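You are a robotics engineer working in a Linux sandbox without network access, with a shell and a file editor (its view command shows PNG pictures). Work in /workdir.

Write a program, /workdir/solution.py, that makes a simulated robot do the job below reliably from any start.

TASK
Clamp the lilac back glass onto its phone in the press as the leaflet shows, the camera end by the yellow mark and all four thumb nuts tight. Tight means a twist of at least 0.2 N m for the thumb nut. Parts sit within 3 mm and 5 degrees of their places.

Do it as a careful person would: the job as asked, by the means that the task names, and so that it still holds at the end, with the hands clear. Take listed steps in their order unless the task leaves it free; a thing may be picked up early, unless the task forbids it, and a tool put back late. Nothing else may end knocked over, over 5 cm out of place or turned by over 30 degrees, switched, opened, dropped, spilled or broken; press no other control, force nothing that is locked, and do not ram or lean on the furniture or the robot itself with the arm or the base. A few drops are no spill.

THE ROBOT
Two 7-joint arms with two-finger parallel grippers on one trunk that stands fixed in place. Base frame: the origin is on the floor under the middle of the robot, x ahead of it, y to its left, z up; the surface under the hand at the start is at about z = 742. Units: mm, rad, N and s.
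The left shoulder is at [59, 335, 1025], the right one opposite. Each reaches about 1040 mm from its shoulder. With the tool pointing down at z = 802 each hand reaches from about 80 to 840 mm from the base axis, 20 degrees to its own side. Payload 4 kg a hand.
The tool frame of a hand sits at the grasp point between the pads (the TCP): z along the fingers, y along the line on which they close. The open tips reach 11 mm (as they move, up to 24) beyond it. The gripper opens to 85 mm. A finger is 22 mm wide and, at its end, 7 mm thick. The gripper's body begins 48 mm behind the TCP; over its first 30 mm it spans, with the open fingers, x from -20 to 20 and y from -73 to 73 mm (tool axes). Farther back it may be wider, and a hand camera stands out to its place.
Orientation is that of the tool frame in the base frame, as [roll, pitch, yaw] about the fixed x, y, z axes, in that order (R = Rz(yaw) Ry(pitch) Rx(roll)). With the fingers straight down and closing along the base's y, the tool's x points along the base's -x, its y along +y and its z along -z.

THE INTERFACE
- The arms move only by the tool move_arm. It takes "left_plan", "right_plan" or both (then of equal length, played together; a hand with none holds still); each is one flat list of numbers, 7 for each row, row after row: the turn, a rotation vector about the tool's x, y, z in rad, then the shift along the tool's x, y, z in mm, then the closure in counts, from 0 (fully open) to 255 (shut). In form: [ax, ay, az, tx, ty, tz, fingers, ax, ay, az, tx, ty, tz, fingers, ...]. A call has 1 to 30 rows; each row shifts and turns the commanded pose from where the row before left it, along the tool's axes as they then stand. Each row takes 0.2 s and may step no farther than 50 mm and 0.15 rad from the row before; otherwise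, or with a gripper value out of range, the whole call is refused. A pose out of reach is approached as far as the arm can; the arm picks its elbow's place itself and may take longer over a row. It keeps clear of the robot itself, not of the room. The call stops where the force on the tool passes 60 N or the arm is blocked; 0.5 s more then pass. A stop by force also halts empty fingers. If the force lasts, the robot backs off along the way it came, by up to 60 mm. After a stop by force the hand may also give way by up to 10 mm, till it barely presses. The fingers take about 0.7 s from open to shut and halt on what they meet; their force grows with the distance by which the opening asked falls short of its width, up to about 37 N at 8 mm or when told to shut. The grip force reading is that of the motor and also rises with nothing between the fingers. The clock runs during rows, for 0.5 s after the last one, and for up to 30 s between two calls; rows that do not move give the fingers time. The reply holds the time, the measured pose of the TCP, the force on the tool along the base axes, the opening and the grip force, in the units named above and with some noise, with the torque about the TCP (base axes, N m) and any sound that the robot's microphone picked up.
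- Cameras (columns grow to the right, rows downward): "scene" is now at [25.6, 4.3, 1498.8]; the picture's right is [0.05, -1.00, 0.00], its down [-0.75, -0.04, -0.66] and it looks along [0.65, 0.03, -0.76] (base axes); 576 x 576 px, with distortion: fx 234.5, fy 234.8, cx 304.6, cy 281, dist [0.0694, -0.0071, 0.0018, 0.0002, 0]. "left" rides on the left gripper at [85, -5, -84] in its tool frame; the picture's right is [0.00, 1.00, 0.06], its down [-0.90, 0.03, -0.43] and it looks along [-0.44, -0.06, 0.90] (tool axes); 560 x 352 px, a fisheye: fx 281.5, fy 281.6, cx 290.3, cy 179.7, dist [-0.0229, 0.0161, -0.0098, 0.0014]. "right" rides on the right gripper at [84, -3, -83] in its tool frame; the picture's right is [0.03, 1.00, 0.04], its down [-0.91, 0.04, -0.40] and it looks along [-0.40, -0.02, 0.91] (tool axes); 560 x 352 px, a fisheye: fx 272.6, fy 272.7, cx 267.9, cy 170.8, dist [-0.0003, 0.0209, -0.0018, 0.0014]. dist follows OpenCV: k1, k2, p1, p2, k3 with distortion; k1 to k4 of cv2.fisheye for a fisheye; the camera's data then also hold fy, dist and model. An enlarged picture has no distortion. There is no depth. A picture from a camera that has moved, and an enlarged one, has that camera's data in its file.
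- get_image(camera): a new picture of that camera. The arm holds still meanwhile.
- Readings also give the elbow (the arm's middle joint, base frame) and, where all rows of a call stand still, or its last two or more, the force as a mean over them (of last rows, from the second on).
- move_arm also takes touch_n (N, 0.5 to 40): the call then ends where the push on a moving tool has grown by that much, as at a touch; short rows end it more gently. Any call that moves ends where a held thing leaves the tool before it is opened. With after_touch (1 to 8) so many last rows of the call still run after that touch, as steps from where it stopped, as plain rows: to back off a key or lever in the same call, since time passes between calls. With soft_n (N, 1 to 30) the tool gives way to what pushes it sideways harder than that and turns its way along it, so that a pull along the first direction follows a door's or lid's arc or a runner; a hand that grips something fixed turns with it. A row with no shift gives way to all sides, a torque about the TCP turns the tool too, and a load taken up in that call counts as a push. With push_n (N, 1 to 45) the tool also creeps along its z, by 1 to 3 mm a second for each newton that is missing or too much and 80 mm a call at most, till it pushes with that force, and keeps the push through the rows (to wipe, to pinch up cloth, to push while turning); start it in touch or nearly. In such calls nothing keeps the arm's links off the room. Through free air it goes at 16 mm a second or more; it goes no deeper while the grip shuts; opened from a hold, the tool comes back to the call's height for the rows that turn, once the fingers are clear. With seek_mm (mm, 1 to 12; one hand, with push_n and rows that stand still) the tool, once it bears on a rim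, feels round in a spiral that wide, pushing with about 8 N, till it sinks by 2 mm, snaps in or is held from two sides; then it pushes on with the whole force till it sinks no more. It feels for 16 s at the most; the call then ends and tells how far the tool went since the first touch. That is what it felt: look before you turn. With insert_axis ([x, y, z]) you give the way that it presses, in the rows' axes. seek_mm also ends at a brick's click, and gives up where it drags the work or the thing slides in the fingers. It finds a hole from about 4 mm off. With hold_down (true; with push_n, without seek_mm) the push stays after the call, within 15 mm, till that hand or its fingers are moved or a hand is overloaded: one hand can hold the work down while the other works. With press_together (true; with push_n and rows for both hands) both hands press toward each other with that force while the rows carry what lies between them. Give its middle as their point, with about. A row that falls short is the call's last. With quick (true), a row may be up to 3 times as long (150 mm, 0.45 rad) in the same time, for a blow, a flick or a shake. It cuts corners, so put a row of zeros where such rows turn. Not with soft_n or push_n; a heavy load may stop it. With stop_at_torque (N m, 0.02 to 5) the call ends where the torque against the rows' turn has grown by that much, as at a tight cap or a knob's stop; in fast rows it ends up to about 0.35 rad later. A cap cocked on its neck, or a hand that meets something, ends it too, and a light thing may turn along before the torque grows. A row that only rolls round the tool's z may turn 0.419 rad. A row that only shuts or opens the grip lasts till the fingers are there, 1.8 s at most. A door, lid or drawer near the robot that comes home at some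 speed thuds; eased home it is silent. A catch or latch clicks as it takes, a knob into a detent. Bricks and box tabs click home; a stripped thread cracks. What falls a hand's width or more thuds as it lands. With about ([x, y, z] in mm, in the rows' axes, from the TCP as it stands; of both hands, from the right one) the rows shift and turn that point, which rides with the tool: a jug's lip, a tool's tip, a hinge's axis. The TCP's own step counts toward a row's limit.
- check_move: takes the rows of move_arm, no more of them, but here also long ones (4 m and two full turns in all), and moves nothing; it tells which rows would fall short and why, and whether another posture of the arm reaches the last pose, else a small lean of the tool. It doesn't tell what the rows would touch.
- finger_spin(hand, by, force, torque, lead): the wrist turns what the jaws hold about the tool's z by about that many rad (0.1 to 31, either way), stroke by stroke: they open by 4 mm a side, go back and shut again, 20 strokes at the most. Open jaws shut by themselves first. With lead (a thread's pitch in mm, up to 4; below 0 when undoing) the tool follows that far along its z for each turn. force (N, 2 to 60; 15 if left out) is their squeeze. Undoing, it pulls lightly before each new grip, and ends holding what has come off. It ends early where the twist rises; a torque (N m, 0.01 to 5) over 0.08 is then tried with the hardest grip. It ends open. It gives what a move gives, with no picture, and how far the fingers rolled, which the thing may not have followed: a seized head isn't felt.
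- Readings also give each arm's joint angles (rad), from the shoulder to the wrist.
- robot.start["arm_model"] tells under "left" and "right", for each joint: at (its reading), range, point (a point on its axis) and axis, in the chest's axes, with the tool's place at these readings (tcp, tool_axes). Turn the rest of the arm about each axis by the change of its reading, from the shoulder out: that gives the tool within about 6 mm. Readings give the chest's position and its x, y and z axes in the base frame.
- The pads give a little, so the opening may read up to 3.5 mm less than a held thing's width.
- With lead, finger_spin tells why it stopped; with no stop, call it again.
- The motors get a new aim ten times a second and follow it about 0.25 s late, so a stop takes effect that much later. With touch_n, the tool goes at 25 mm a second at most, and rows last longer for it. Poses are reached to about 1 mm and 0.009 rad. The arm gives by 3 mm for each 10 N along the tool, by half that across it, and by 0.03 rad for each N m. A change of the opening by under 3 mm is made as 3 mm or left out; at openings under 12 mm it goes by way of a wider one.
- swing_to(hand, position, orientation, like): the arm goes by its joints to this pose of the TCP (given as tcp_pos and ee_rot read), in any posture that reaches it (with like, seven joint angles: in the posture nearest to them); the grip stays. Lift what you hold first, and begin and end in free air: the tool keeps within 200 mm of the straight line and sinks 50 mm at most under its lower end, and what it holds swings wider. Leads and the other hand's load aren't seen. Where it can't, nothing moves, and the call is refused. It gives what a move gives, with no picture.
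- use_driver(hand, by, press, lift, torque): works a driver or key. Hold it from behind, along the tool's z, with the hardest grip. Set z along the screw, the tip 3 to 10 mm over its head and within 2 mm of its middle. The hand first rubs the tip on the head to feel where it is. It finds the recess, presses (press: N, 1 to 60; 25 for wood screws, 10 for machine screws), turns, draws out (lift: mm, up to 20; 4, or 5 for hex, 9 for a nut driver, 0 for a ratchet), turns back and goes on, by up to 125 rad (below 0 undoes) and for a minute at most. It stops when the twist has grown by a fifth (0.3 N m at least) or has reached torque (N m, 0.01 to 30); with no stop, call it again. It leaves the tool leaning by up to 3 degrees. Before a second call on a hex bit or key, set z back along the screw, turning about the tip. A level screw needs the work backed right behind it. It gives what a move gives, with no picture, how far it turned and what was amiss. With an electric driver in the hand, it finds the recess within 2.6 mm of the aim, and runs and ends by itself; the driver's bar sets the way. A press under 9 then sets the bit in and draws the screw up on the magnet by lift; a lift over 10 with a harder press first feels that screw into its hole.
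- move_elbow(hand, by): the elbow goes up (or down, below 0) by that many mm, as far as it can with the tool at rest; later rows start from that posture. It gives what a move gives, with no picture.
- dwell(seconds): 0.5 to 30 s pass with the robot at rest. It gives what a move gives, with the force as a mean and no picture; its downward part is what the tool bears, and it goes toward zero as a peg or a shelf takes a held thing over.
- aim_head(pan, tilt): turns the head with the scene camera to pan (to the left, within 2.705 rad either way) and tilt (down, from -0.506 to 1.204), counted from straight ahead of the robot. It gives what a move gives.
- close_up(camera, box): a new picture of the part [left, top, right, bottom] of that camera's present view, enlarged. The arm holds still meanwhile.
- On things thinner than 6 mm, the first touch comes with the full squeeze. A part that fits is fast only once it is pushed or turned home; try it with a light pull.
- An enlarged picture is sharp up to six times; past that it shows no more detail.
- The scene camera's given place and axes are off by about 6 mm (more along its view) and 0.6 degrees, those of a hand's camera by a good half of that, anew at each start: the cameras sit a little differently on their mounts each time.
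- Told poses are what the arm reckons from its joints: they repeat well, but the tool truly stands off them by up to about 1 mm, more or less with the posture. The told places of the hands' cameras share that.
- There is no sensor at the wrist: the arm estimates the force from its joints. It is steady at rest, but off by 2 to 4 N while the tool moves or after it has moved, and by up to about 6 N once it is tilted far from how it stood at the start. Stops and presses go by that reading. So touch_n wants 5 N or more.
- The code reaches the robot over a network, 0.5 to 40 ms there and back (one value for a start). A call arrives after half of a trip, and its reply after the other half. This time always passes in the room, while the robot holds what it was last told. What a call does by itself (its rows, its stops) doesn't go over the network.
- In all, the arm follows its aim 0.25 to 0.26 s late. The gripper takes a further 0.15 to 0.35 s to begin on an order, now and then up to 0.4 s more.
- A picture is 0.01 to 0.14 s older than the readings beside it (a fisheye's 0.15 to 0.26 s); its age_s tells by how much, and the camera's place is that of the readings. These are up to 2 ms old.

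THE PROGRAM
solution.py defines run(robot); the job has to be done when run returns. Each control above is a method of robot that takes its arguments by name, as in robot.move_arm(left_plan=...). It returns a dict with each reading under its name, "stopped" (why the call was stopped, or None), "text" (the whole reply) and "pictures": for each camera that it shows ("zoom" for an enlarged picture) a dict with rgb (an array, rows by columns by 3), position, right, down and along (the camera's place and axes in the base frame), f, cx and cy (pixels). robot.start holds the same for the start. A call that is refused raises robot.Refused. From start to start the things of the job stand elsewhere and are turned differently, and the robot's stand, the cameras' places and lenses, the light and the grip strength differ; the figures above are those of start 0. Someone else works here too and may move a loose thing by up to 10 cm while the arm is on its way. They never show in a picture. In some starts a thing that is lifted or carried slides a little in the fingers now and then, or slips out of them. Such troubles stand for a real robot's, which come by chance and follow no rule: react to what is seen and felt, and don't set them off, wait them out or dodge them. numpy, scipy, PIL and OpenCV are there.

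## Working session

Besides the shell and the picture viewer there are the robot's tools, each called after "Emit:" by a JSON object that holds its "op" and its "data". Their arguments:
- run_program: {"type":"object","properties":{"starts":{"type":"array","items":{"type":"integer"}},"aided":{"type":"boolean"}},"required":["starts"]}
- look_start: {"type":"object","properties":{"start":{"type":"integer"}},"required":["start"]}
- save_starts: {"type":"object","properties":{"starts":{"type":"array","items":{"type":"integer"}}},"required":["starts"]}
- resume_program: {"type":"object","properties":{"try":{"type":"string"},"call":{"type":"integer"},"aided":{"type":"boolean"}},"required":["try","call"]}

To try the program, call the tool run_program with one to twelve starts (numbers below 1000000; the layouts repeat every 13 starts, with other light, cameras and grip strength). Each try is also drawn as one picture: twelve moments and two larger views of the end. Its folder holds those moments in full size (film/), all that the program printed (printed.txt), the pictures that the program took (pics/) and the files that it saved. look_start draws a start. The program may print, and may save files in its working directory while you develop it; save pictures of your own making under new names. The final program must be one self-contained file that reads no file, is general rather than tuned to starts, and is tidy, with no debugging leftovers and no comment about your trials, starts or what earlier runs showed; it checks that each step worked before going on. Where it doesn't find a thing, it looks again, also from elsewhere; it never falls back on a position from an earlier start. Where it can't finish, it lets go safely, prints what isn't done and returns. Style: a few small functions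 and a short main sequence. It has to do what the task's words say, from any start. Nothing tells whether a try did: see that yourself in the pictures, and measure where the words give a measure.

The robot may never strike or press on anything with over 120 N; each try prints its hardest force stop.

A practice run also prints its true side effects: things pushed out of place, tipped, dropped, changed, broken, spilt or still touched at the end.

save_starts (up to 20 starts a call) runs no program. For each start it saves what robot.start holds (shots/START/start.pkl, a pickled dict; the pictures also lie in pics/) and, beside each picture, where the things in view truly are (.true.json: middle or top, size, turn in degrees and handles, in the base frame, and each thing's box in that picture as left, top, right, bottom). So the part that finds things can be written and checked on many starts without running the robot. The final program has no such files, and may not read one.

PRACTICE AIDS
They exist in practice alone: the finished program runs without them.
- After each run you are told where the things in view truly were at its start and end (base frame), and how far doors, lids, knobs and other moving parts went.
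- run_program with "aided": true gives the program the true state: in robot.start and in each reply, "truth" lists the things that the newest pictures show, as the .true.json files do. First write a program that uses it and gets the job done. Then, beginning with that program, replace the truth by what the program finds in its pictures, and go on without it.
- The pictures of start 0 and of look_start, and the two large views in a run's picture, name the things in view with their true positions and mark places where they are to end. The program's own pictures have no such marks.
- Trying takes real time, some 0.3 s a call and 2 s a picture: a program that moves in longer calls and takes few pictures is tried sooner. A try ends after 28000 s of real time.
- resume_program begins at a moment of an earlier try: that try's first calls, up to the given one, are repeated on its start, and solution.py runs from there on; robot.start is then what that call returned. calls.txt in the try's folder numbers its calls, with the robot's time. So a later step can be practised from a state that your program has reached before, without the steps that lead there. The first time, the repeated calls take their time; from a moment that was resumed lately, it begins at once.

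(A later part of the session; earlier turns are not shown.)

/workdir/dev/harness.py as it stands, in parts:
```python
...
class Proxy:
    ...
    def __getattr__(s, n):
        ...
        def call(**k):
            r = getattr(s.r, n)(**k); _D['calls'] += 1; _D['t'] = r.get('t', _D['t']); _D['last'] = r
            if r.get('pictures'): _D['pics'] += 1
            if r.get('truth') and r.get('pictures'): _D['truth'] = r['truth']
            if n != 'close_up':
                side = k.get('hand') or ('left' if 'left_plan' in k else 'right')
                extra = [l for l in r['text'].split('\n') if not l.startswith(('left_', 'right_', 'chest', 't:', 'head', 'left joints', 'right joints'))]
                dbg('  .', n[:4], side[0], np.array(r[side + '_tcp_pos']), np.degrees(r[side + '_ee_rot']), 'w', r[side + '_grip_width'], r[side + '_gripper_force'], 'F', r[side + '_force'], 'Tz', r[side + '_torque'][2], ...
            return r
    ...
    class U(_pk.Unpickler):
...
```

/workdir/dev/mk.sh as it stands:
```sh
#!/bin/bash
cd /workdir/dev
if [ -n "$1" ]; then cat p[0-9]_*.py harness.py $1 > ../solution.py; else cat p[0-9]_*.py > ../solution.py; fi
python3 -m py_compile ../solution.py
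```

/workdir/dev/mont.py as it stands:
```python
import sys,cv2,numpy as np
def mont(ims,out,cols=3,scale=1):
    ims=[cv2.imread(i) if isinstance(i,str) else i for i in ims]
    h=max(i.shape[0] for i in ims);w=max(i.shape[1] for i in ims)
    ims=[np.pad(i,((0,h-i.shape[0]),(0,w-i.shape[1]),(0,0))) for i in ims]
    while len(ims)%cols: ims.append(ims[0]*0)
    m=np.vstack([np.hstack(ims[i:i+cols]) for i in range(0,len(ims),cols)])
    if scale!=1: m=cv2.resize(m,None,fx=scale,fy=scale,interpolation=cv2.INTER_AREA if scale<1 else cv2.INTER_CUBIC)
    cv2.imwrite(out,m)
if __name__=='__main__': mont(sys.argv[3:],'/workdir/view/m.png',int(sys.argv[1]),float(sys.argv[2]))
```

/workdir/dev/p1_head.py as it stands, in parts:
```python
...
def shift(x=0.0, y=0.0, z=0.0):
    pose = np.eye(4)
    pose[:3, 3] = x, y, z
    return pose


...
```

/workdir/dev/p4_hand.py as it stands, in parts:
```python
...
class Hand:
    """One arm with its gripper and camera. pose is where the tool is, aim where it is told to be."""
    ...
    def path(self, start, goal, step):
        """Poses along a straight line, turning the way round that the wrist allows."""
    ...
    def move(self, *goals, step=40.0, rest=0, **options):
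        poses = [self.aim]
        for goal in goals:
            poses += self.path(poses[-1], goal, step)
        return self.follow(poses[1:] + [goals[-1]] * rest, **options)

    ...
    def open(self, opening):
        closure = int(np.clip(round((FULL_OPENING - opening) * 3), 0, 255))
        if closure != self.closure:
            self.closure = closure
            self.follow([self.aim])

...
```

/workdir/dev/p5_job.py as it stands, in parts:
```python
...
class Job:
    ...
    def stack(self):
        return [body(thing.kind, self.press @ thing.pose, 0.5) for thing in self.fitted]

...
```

```bash
cd /workdir; grep -A2 "^\[1[456] " runs/007_start2/dbg.txt | cut -c1-200 | head -4;  grep -B3 Traceback runs/007_start12/dbg.txt runs/007_start2/dbg.txt -h| cut -c1-420; grep "fit#.* calibrate" runs/007_start0/dbg.txt | cut -c1-200; cat > dev/e5.py <<'E'
def dev(robot):
    robot.start['pictures']=robot.get_image(camera='left')['pictures']
    h=Hand(robot,'left');h.closure=46
    for i in range(26):
        h.move(shift(-6)@h.aim,step=3)
    h.move(shift(5,0,50)@h.aim)
E
dev/mk.sh e5.py
```

```text
[14 30s]   . move l [770.3  60.3 777.6] [-180.    -9.1  -16.9] w 69.6 0.1 F [-0.3, -1.0, 0.7] Tz 0.01 q [-0.1  0.1  1.2 -0.1] {'touch_n': 9}
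[15 36s]   . move l [646.5  11.7 785.6] [-179.5  -10.8  -17.8] w 70.7 4.0 F [20.4, 0.7, 5.5] Tz -0.73 q [-0.   0.1  0.8 -0.3] {'touch_n': 40}
[16 40s]   . move l [566.3 -16.7 776.5] [-179.9   -9.1  -16.7] w 69.6 0.1 F [1.3, 1.0, -1.8] Tz -0.06 q [-0.   0.1  0.7 -0.4] {'touch_n': 40}
[17 41s]   . move l [558.5 -14.7 846.9] [-179.9   -9.1  -16.7] w 69.6 0.0 F [-1.9, 0.7, -0.7] Tz -0.16 q [-0.   0.1  0.8 -0.4] 
[5 17s]   . move r [ 257.8 -298.2  953.8] [179.8  -5.8 124.9] w 85.2 0.0 F [0.0, -1.3, 1.4] Tz 0.05 q [ 2.3 -0.6  1.7 -2.6]  right hand out of reach, approached as far as the arm can: row 9 (row 9: the arm would meet the robot's body; short by 37.0 mm and 0.017 rad)
[6 18s]   . move r [ 340.2 -247.1  940.5] [-180.    -6.3  106.6] w 85.2 0.2 F [-0.3, -2.3, 1.4] Tz 0.04 q [ 2.3 -0.9  2.  -3.1]  right hand out of reach, approached as far as the arm can: row 3 (row 3: joint 6, 7 at its end (1 is at the shoulder); short by 14.0 mm and 0.052 rad)
[7 19s]   . move r [ 341.2 -247.3  940.4] [179.6  -6.5 106.6] w 85.2 0.0 F [-0.4, -2.5, 1.9] Tz 0.0 q [ 2.3 -0.9  2.  -3.1]  right hand out of reach, approached as far as the arm can: row 1 (row 1: joint 6, 7 at its end (1 is at the shoulder); short by 39.0 mm and 0.122 rad)
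[7 19s] Traceback (most recent call last):
--
[37 88s]   . move r [625.3  31.7 896. ] [179.9 -45.2 -63.8] w 85.1 0.1 F [0.6, -0.9, 2.2] Tz 0.1 q [ 0.9 -0.1  1.9 -1.8]  right hand out of reach, approached as far as the arm can: row 17 (row 17: joint 4 at its end (1 is at the shoulder); short by 30.0 mm and 0.105 rad)
[38 89s]   . move r [625.3  31.7 896.2] [179.9 -45.2 -63.9] w 85.1 0.1 F [0.5, -0.8, 2.3] Tz 0.1 q [ 0.9 -0.1  1.9 -1.8]  right hand out of reach, approached as far as the arm can: row 1 (row 1: joint 4 at its end (1 is at the shoulder); short by 31.0 mm and 0.105 rad)
[39 90s]   . move r [625.3  31.6 896.2] [179.9 -45.2 -63.8] w 85.1 0.1 F [0.5, -0.8, 2.4] Tz 0.09 q [ 0.9 -0.1  1.9 -1.8]  right hand out of reach, approached as far as the arm can: row 1 (row 1: joint 4 at its end (1 is at the shoulder); short by 31.0 mm and 0.105 rad)
[39 90s] Traceback (most recent call last):
[6 16s] fit#2 calibrate press base [656.   59.  744.7  -0.5  -0.2  93.3] q=0.97 d [ 0.  -0.2  0.2 -0.5 -0.2 -0. ] true [658.0, 58.0] 744.0 -87.0 0
[26 54s] fit#5 calibrate press base [603.2  49.1 744.4  -1.5   0.1  93.3] q=0.96 d [ 0.3 -0.6  1.1 -1.5  0.1  0.4] true [605.0, 50.0] 742.0 -87.0 1
[28 60s] fit#6 calibrate press base [610.2  52.4 744.3  -1.5  -0.2  93.4] q=0.92 d [ 0.1 -0.6  0.3 -1.5 -0.2  0. ] true [605.0, 50.0] 742.0 -87.0 1
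[30 65s] fit#7 calibrate press base [605.9  54.6 744.5  -1.4  -0.1  93.3] q=0.94 d [-0.3 -0.4  1.2 -1.4 -0.1  0. ] true [605.0, 50.0] 742.0 -87.0 1
```

Emit:
{"op": "resume_program", "data": {"try": "007_start0", "call": 16}}

```text
start 0: the program ran to its end; ended at 32 s after 1 calls; force stops 0; side effects: none; picture: runs/008_start0/film.png
truly, at the start (base frame, mm): press base middle [658.0, 58.0, 774.0], turned -87.0 degrees; plain silicone pad middle [849.0, 109.0, 747.0], turned -103.0 degrees; freshly glued phone middle [666.0, 295.0, 763.0], turned 93.0 degrees; lilac back glass middle [754.0, 295.0, 759.0], turned 75.0 degrees; windowed silicone pad middle [852.0, 288.0, 761.0], turned 95.0 degrees; pressure plate middle [825.0, -114.0, 766.0], turned -79.0 degrees; end stop middle [646.0, 187.0, 752.0], turned -83.0 degrees; end stop middle [642.0, -199.0, 752.0], turned -131.0 degrees; nylon spacer middle [699.0, -105.0, 749.0], turned -90.0 degrees; nylon spacer middle [737.0, -137.0, 749.0], turned -109.0 degrees; nylon spacer middle [727.0, -215.0, 749.0], turned -104.0 degrees; nylon spacer middle [748.0, 180.0, 749.0], turned -91.0 degrees; thumb nut middle [604.0, -123.0, 751.0], turned -88.0 degrees; thumb nut middle [712.0, -181.0, 751.0], turned -116.0 degrees; thumb nut middle [612.0, -235.0, 751.0], turned -99.0 degrees; thumb nut middle [650.0, -76.0, 751.0], turned -123.0 degrees
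truly, at the end (base frame, mm): press base middle [658.0, 58.0, 774.0], turned -87.0 degrees; plain silicone pad middle [849.0, 109.0, 747.0], turned -103.0 degrees; freshly glued phone middle [666.0, 295.0, 763.0], turned 93.0 degrees; lilac back glass middle [754.0, 295.0, 759.0], turned 75.0 degrees; windowed silicone pad middle [852.0, 288.0, 761.0], turned 95.0 degrees; pressure plate middle [825.0, -114.0, 766.0], turned -79.0 degrees; end stop middle [646.0, 187.0, 752.0], turned -83.0 degrees; end stop middle [642.0, -199.0, 752.0], turned -131.0 degrees; nylon spacer middle [699.0, -105.0, 749.0], turned -90.0 degrees; nylon spacer middle [737.0, -137.0, 749.0], turned -109.0 degrees; nylon spacer middle [727.0, -215.0, 749.0], turned -104.0 degrees; nylon spacer middle [748.0, 180.0, 749.0], turned -91.0 degrees; thumb nut middle [604.0, -123.0, 751.0], turned -88.0 degrees; thumb nut middle [712.0, -181.0, 751.0], turned -116.0 degrees; thumb nut middle [612.0, -235.0, 751.0], turned -99.0 degrees; thumb nut middle [650.0, -76.0, 751.0], turned -123.0 degrees
Traceback (most recent call last):
  File "solution.py", line 652, in run
    try: dev(Proxy(robot))
         ~~~^^^^^^^^^^^^^^
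  File "solution.py", line 656, in dev
    robot.start['pictures']=robot.get_image(camera='left')['pictures']
                            ~~~~~~~~~~~~~~~^^^^^^^^^^^^^^^
  File "solution.py", line 621, in call
    dbg('  .', n[:4], side[0], np.array(r[side + '_tcp_pos']), np.degrees(r[side + '_ee_rot']), 'w', r[side + '_grip_width'], r[side + '_gripper_force'], 'F', r[side + '_force'], 'Tz', r[side + '_torque'][2], 'q', np.array(r[side + '_joint angles'])[[2, 4, 5, 6]], {a: b for a, b in k.items() if 'plan' not in a} or '', *extra)
                                        ~^^^^^^^^^^^^^^^^^^^
KeyError: 'right_tcp_pos'

real 1
```

```bash
cd /workdir; cut -c1-110 runs/008*/dbg.txt
```

```text
[1 0s] Traceback (most recent call last):
  File "solution.py", line 652, in run
    try: dev(Proxy(robot))
         ~~~^^^^^^^^^^^^^^
  File "solution.py", line 656, in dev
    robot.start['pictures']=robot.get_image(camera='left')['pictures']
                            ~~~~~~~~~~~~~~~^^^^^^^^^^^^^^^
  File "solution.py", line 621, in call
    dbg('  .', n[:4], side[0], np.array(r[side + '_tcp_pos']), np.degrees(r[side + '_ee_rot']), 'w', r[side + 
                                        ~^^^^^^^^^^^^^^^^^^^
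KeyError: 'right_tcp_pos'
```

```bash
cd /workdir; head -8 runs/007_start12/dbg.txt | cut -c1-330; grep "fit#4" runs/007_start0/dbg.txt | cut -c1-200; sed -i "s/if n != 'close_up':/if n not in ('close_up', 'get_image'):/" dev/harness.py; dev/mk.sh e5.py
```

```text
[1 2s]   . move r [ 501.4 -373.5 1014.8] [179.7   0.2 118.1] w 85.2 0.1 F [0.2, -1.5, 2.6] Tz 0.07 q [ 2.1 -1.1  2.  -3.1]  right hand out of reach, approached as far as the arm can: row 9 (row 9: joint 6, 7 at its end (1 is at the shoulder); short by 1.0 mm and 0.07 rad)
[2 8s]   . move l [ 682.6   -2.1 1013.3] [-180.   -15.1  -27.1] w 85.2 0.0 F [0.3, 1.0, 0.6] Tz -0.12 q [ 0.2 -0.2  1.3  0.1] 
[3 8s] fit#1 detect press base [692.4 -16.7 740.    0.    0.   62.1] q=0.94 d [ 0.7  0.5 -2.   0.   0.  -0.5] true [692.0, -21.0] 738.0 -118.0 0
[3 8s] fit#1 detect press base [685.4 254.1 730.5   0.    0.  -97.1] q=0.19 d [ -8.7  -3.3 -11.5   0.    0.    0.6] true [692.0, -21.0] 738.0 -118.0 0
[3 8s] fit#1 detect press base [699.3 214.1 745.8   0.    0.  172. ] q=0.25 d [-2.2  3.1  3.8  0.   0.  -0.2] true [692.0, -21.0] 738.0 -118.0 0
[3 8s] fit#1 detect press base [692.4 -16.7 740.    0.    0.   62.1] q=0.94 d [-3.8 -1.8 12.   0.   0.  -0.5] true [692.0, -21.0] 738.0 -118.0 0
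[3 8s] fit#1 detect press base [786.2 213.5 728.1   0.    0.  -10.9] q=0.20 d [-1.4  0.8  0.1  0.   0.  -1.3] true [692.0, -21.0] 738.0 -118.0 0
[3 8s] fit#1 detect press base [804.8 206.9 731.5   0.    0.  171. ] q=0.20 d [2.6 1.1 3.5 0.  0.  0.7] true [692.0, -21.0] 738.0 -118.0 0
[23 48s] fit#4 detect press base [607.9  46.5 743.8   0.    0.   93.3] q=0.57 d [-1.1 -1.   0.8  0.   0.  -0.7] true [605.0, 50.0] 742.0 -87.0 1
[23 48s] fit#4 detect press base [603.8  43.4 730.    0.    0.   93.4] q=0.37 d [-1.6  0.6 -1.   0.   0.  -0.6] true [605.0, 50.0] 742.0 -87.0 1
[23 48s] fit#4 detect press base [611.1  50.7 754.2   0.    0.   93.4] q=0.38 d [ 0.7  0.7 -0.8  0.   0.  -0.6] true [605.0, 50.0] 742.0 -87.0 1
```

Emit:
{"op": "resume_program", "data": {"try": "007_start0", "call": 16}}

```text
start 0: the program ran to its end; ended at 62 s after 28 calls; force stops 0; side effects: none; picture: runs/009_start0/film.png
truly, at the start (base frame, mm): press base middle [658.0, 58.0, 774.0], turned -87.0 degrees; plain silicone pad middle [849.0, 109.0, 747.0], turned -103.0 degrees; freshly glued phone middle [666.0, 295.0, 763.0], turned 93.0 degrees; lilac back glass middle [754.0, 295.0, 759.0], turned 75.0 degrees; windowed silicone pad middle [852.0, 288.0, 761.0], turned 95.0 degrees; pressure plate middle [825.0, -114.0, 766.0], turned -79.0 degrees; end stop middle [646.0, 187.0, 752.0], turned -83.0 degrees; end stop middle [642.0, -199.0, 752.0], turned -131.0 degrees; nylon spacer middle [699.0, -105.0, 749.0], turned -90.0 degrees; nylon spacer middle [737.0, -137.0, 749.0], turned -109.0 degrees; nylon spacer middle [727.0, -215.0, 749.0], turned -104.0 degrees; nylon spacer middle [748.0, 180.0, 749.0], turned -91.0 degrees; thumb nut middle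 [604.0, -123.0, 751.0], turned -88.0 degrees; thumb nut middle [712.0, -181.0, 751.0], turned -116.0 degrees; thumb nut middle [612.0, -235.0, 751.0], turned -99.0 degrees; thumb nut middle [650.0, -76.0, 751.0], turned -123.0 degrees
truly, at the end (base frame, mm): press base middle [599.0, 57.0, 774.0], turned -88.0 degrees; plain silicone pad middle [849.0, 109.0, 747.0], turned -103.0 degrees; freshly glued phone middle [666.0, 295.0, 763.0], turned 93.0 degrees; lilac back glass middle [754.0, 295.0, 759.0], turned 75.0 degrees; windowed silicone pad middle [852.0, 288.0, 761.0], turned 95.0 degrees; pressure plate middle [825.0, -114.0, 766.0], turned -79.0 degrees; end stop middle [646.0, 187.0, 752.0], turned -83.0 degrees; end stop middle [642.0, -199.0, 752.0], turned -131.0 degrees; nylon spacer middle [699.0, -105.0, 749.0], turned -90.0 degrees; nylon spacer middle [737.0, -137.0, 749.0], turned -109.0 degrees; nylon spacer middle [727.0, -215.0, 749.0], turned -104.0 degrees; nylon spacer middle [748.0, 180.0, 749.0], turned -91.0 degrees; thumb nut middle [604.0, -123.0, 751.0], turned -88.0 degrees; thumb nut middle [712.0, -181.0, 751.0], turned -116.0 degrees; thumb nut middle [612.0, -235.0, 751.0], turned -99.0 degrees; thumb nut middle [650.0, -76.0, 751.0], turned -123.0 degrees
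real 27
```

```bash
cd /workdir; cut -c1-110 runs/009*/dbg.txt
```

```text
[2 33s]   . move l [723.3  62.5 770.7] [180.   -3.1   2.9] w 69.4 0.0 F [4.5, -1.5, -2.1] Tz -0.01 q [ 0.1 -0.
[3 34s]   . move l [722.4  63.3 771.6] [179.9  -3.8   3.1] w 69.4 0.1 F [15.0, -3.9, -5.5] Tz -0.14 q [ 0.1 -0
[4 35s]   . move l [717.9  64.4 773.2] [180.   -4.1   3.3] w 69.4 0.1 F [12.8, 0.6, -3.3] Tz -0.05 q [ 0.1 -0.
[5 36s]   . move l [712.2  64.8 774.7] [180.   -4.1   3.3] w 69.7 0.1 F [12.4, 1.4, -0.4] Tz -0.2 q [ 0.1 -0. 
[6 37s]   . move l [707.1  65.3 774.7] [179.9  -4.2   3.4] w 69.7 0.0 F [15.7, 0.7, -0.6] Tz -0.06 q [ 0.1 -0.
[7 38s]   . move l [701.9  65.  776.1] [179.8  -4.2   3.4] w 69.4 0.1 F [14.4, 0.8, -0.1] Tz -0.02 q [ 0.1 -0.
[8 40s]   . move l [697.3  66.  777.8] [179.7  -4.6   3.7] w 69.7 0.3 F [17.7, 1.0, 3.2] Tz 0.06 q [ 0.1 -0.  
[9 41s]   . move l [692.2  66.1 777.8] [179.8  -4.7   3.6] w 69.7 0.3 F [18.9, 0.2, 1.0] Tz -0.17 q [ 0.1 -0. 
[10 42s]   . move l [684.3  65.  777.9] [179.8  -4.6   3.4] w 69.7 0.8 F [16.5, 0.2, 1.5] Tz -0.1 q [ 0.1 -0. 
[11 43s]   . move l [678.8  64.9 778.4] [179.8  -4.7   3.5] w 69.7 0.4 F [14.5, -0.8, 1.0] Tz 0.05 q [ 0.1 -0.
[12 44s]   . move l [673.2  64.7 778.7] [179.8  -4.7   3.5] w 69.7 0.4 F [15.7, -0.7, 1.1] Tz 0.02 q [ 0.1 -0.
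[13 45s]   . move l [660.6  62.7 778.3] [-180.    -4.1    2.4] w 70.4 3.0 F [2.2, -0.3, 8.9] Tz -0.22 q [ 0.1 
[14 46s]   . move l [652.7  61.7 778. ] [179.9  -3.5   3.1] w 70.0 1.4 F [1.6, 0.1, 4.8] Tz -0.21 q [ 0.1 -0. 
[15 47s]   . move l [647.   61.5 777.9] [179.9  -3.5   3.1] w 70.0 1.1 F [3.3, -1.1, 4.9] Tz 0.06 q [ 0.1 -0. 
[16 48s]   . move l [646.4  61.5 778. ] [179.9  -4.1   3.9] w 70.0 1.4 F [12.1, -3.5, 2.1] Tz 0.62 q [ 0.1 -0.
[17 50s]   . move l [641.1  63.  778.2] [179.7  -4.    4.4] w 69.7 1.2 F [12.3, -0.9, 2.7] Tz 0.6 q [ 0.1 -0. 
[18 51s]   . move l [629.6  62.7 777.4] [-179.9   -3.6    3.2] w 70.0 0.9 F [2.5, -0.8, 8.1] Tz -0.15 q [ 0.1 
[19 52s]   . move l [622.1  60.9 777.3] [-180.    -3.5    3. ] w 70.0 1.0 F [1.4, -0.3, 6.5] Tz -0.13 q [ 0.1 
[20 53s]   . move l [616.8  61.  777.3] [179.9  -3.5   3.1] w 70.0 1.1 F [1.3, -1.9, 4.7] Tz 0.05 q [ 0.1 -0. 
[21 54s]   . move l [610.1  61.2 777.1] [179.9  -3.5   3.1] w 70.0 1.6 F [1.6, -1.2, 4.1] Tz 0.04 q [ 0.1 -0. 
[22 55s]   . move l [604.2  61.1 776.9] [179.9  -3.5   3.1] w 70.0 1.4 F [2.6, -0.4, 6.3] Tz -0.13 q [ 0.1 -0.
[23 56s]   . move l [598.3  60.7 776.9] [179.9  -3.5   3.1] w 70.0 1.2 F [3.5, -0.2, 5.9] Tz -0.19 q [ 0.1 -0.
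[24 57s]   . move l [592.8  60.9 776.5] [179.9  -3.5   3.1] w 70.0 1.8 F [1.0, -1.8, 5.1] Tz -0.32 q [ 0.1 -0.
[25 58s]   . move l [586.4  60.9 776.4] [179.9  -3.4   3.1] w 70.0 1.8 F [2.7, -0.7, 6.2] Tz -0.03 q [ 0.1 -0.
[26 60s]   . move l [580.9  61.1 776.1] [179.9  -3.5   3.1] w 70.0 0.4 F [2.9, 0.4, 4.6] Tz -0.13 q [ 0.1 -0. 
[27 61s]   . move l [575.2  61.2 776.3] [179.9  -3.6   3.2] w 70.0 1.5 F [5.6, 0.9, 5.4] Tz -0.21 q [ 0.1 -0. 
[28 62s]   . move l [575.   61.2 821.4] [-180.    -3.     3.1] w 69.7 0.0 F [-0.6, -1.0, -1.6] Tz -0.01 q [ 0.
```

```bash
cd /workdir; python3 - <<'E'
import pickle,numpy as np,cv2,sys
sys.path.insert(0,'dev')
from mont import mont
ims=[]
for s in range(13):
    st=pickle.load(open(f'shots/{s}/start.pkl','rb'));print(s,np.round(st['left_joint angles'],1),np.round(st['right_joint angles'],1))
    p=st['pictures']['scene'];X,Y=np.mgrid[700:200:-2.5,450:-450:-2.5];P=np.stack([X,Y,X*0+742],-1).reshape(-1,3)
    R=np.array([p['right'],p['down'],p['along']]);U=cv2.projectPoints((P-p['position'])@R.T,np.zeros(3),np.zeros(3),np.array([[p['f'],0,p['cx']],[0,p['fy'],p['cy']],[0,0,1]]),np.array(p['dist'],float))[0].reshape(*X.shape,2).astype(np.float32)
    im=cv2.remap(p['rgb'][...,::-1].copy(),U[...,0],U[...,1],1);cv2.rectangle(im,(142,56),(218,100),(0,0,255));ims.append(im)
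mont(ims,'view/m.png',4,.8)
E
```

```text
0 [-0.3  0.2 -0.7  1.6  0.1  1.4  2.7] [-0.3  0.5 -0.9  1.4  0.4  1.4  2.5]
1 [-0.2  0.6 -0.8  1.4  0.4  1.3  2.5] [-0.1  0.5 -0.7  1.4  0.3  1.4  2.5]
2 [-0.5  0.6 -0.9  1.4  0.4  1.4  2.7] [ 0.1  0.4 -0.6  1.4  0.2  1.4  2.4]
3 [ 0.1  0.3 -0.6  1.4  0.2  1.5  2.5] [-0.2  0.6 -0.8  1.4  0.4  1.3  2.5]
4 [-0.5  0.6 -1.3  1.4  0.5  1.5  2.4] [-0.1  0.3 -0.7  1.5  0.2  1.4  2.5]
5 [-0.   0.6 -0.8  1.3  0.4  1.4  2.4] [-0.3  0.6 -0.9  1.5  0.5  1.3  2.5]
6 [-0.4  0.6 -0.7  1.4  0.4  1.3  2.8] [ 0.1  0.6 -0.6  1.2  0.3  1.4  2.5]
7 [-0.   0.2 -0.6  1.5  0.1  1.4  2.6] [-0.6  0.6 -1.3  1.5  0.6  1.5  2.5]
8 [ 0.3  0.4 -0.4  1.5  0.1  1.3  2.5] [ 0.7  0.6  1.2  1.5 -0.5  1.4 -2.6]
9 [-0.1  0.5 -0.7  1.5  0.4  1.2  2.5] [-0.5  0.7 -1.   1.4  0.6  1.4  2.6]
10 [-0.1  0.5 -0.7  1.5  0.4  1.3  2.5] [-0.4  0.6 -1.1  1.5  0.6  1.4  2.4]
11 [-0.3  0.4 -0.7  1.5  0.3  1.3  2.7] [-0.   0.4 -0.7  1.5  0.2  1.4  2.5]
12 [ 0.3  0.4 -0.4  1.4  0.1  1.4  2.5] [ 0.6  0.5  1.2  1.5 -0.5  1.4 -2.6]
```

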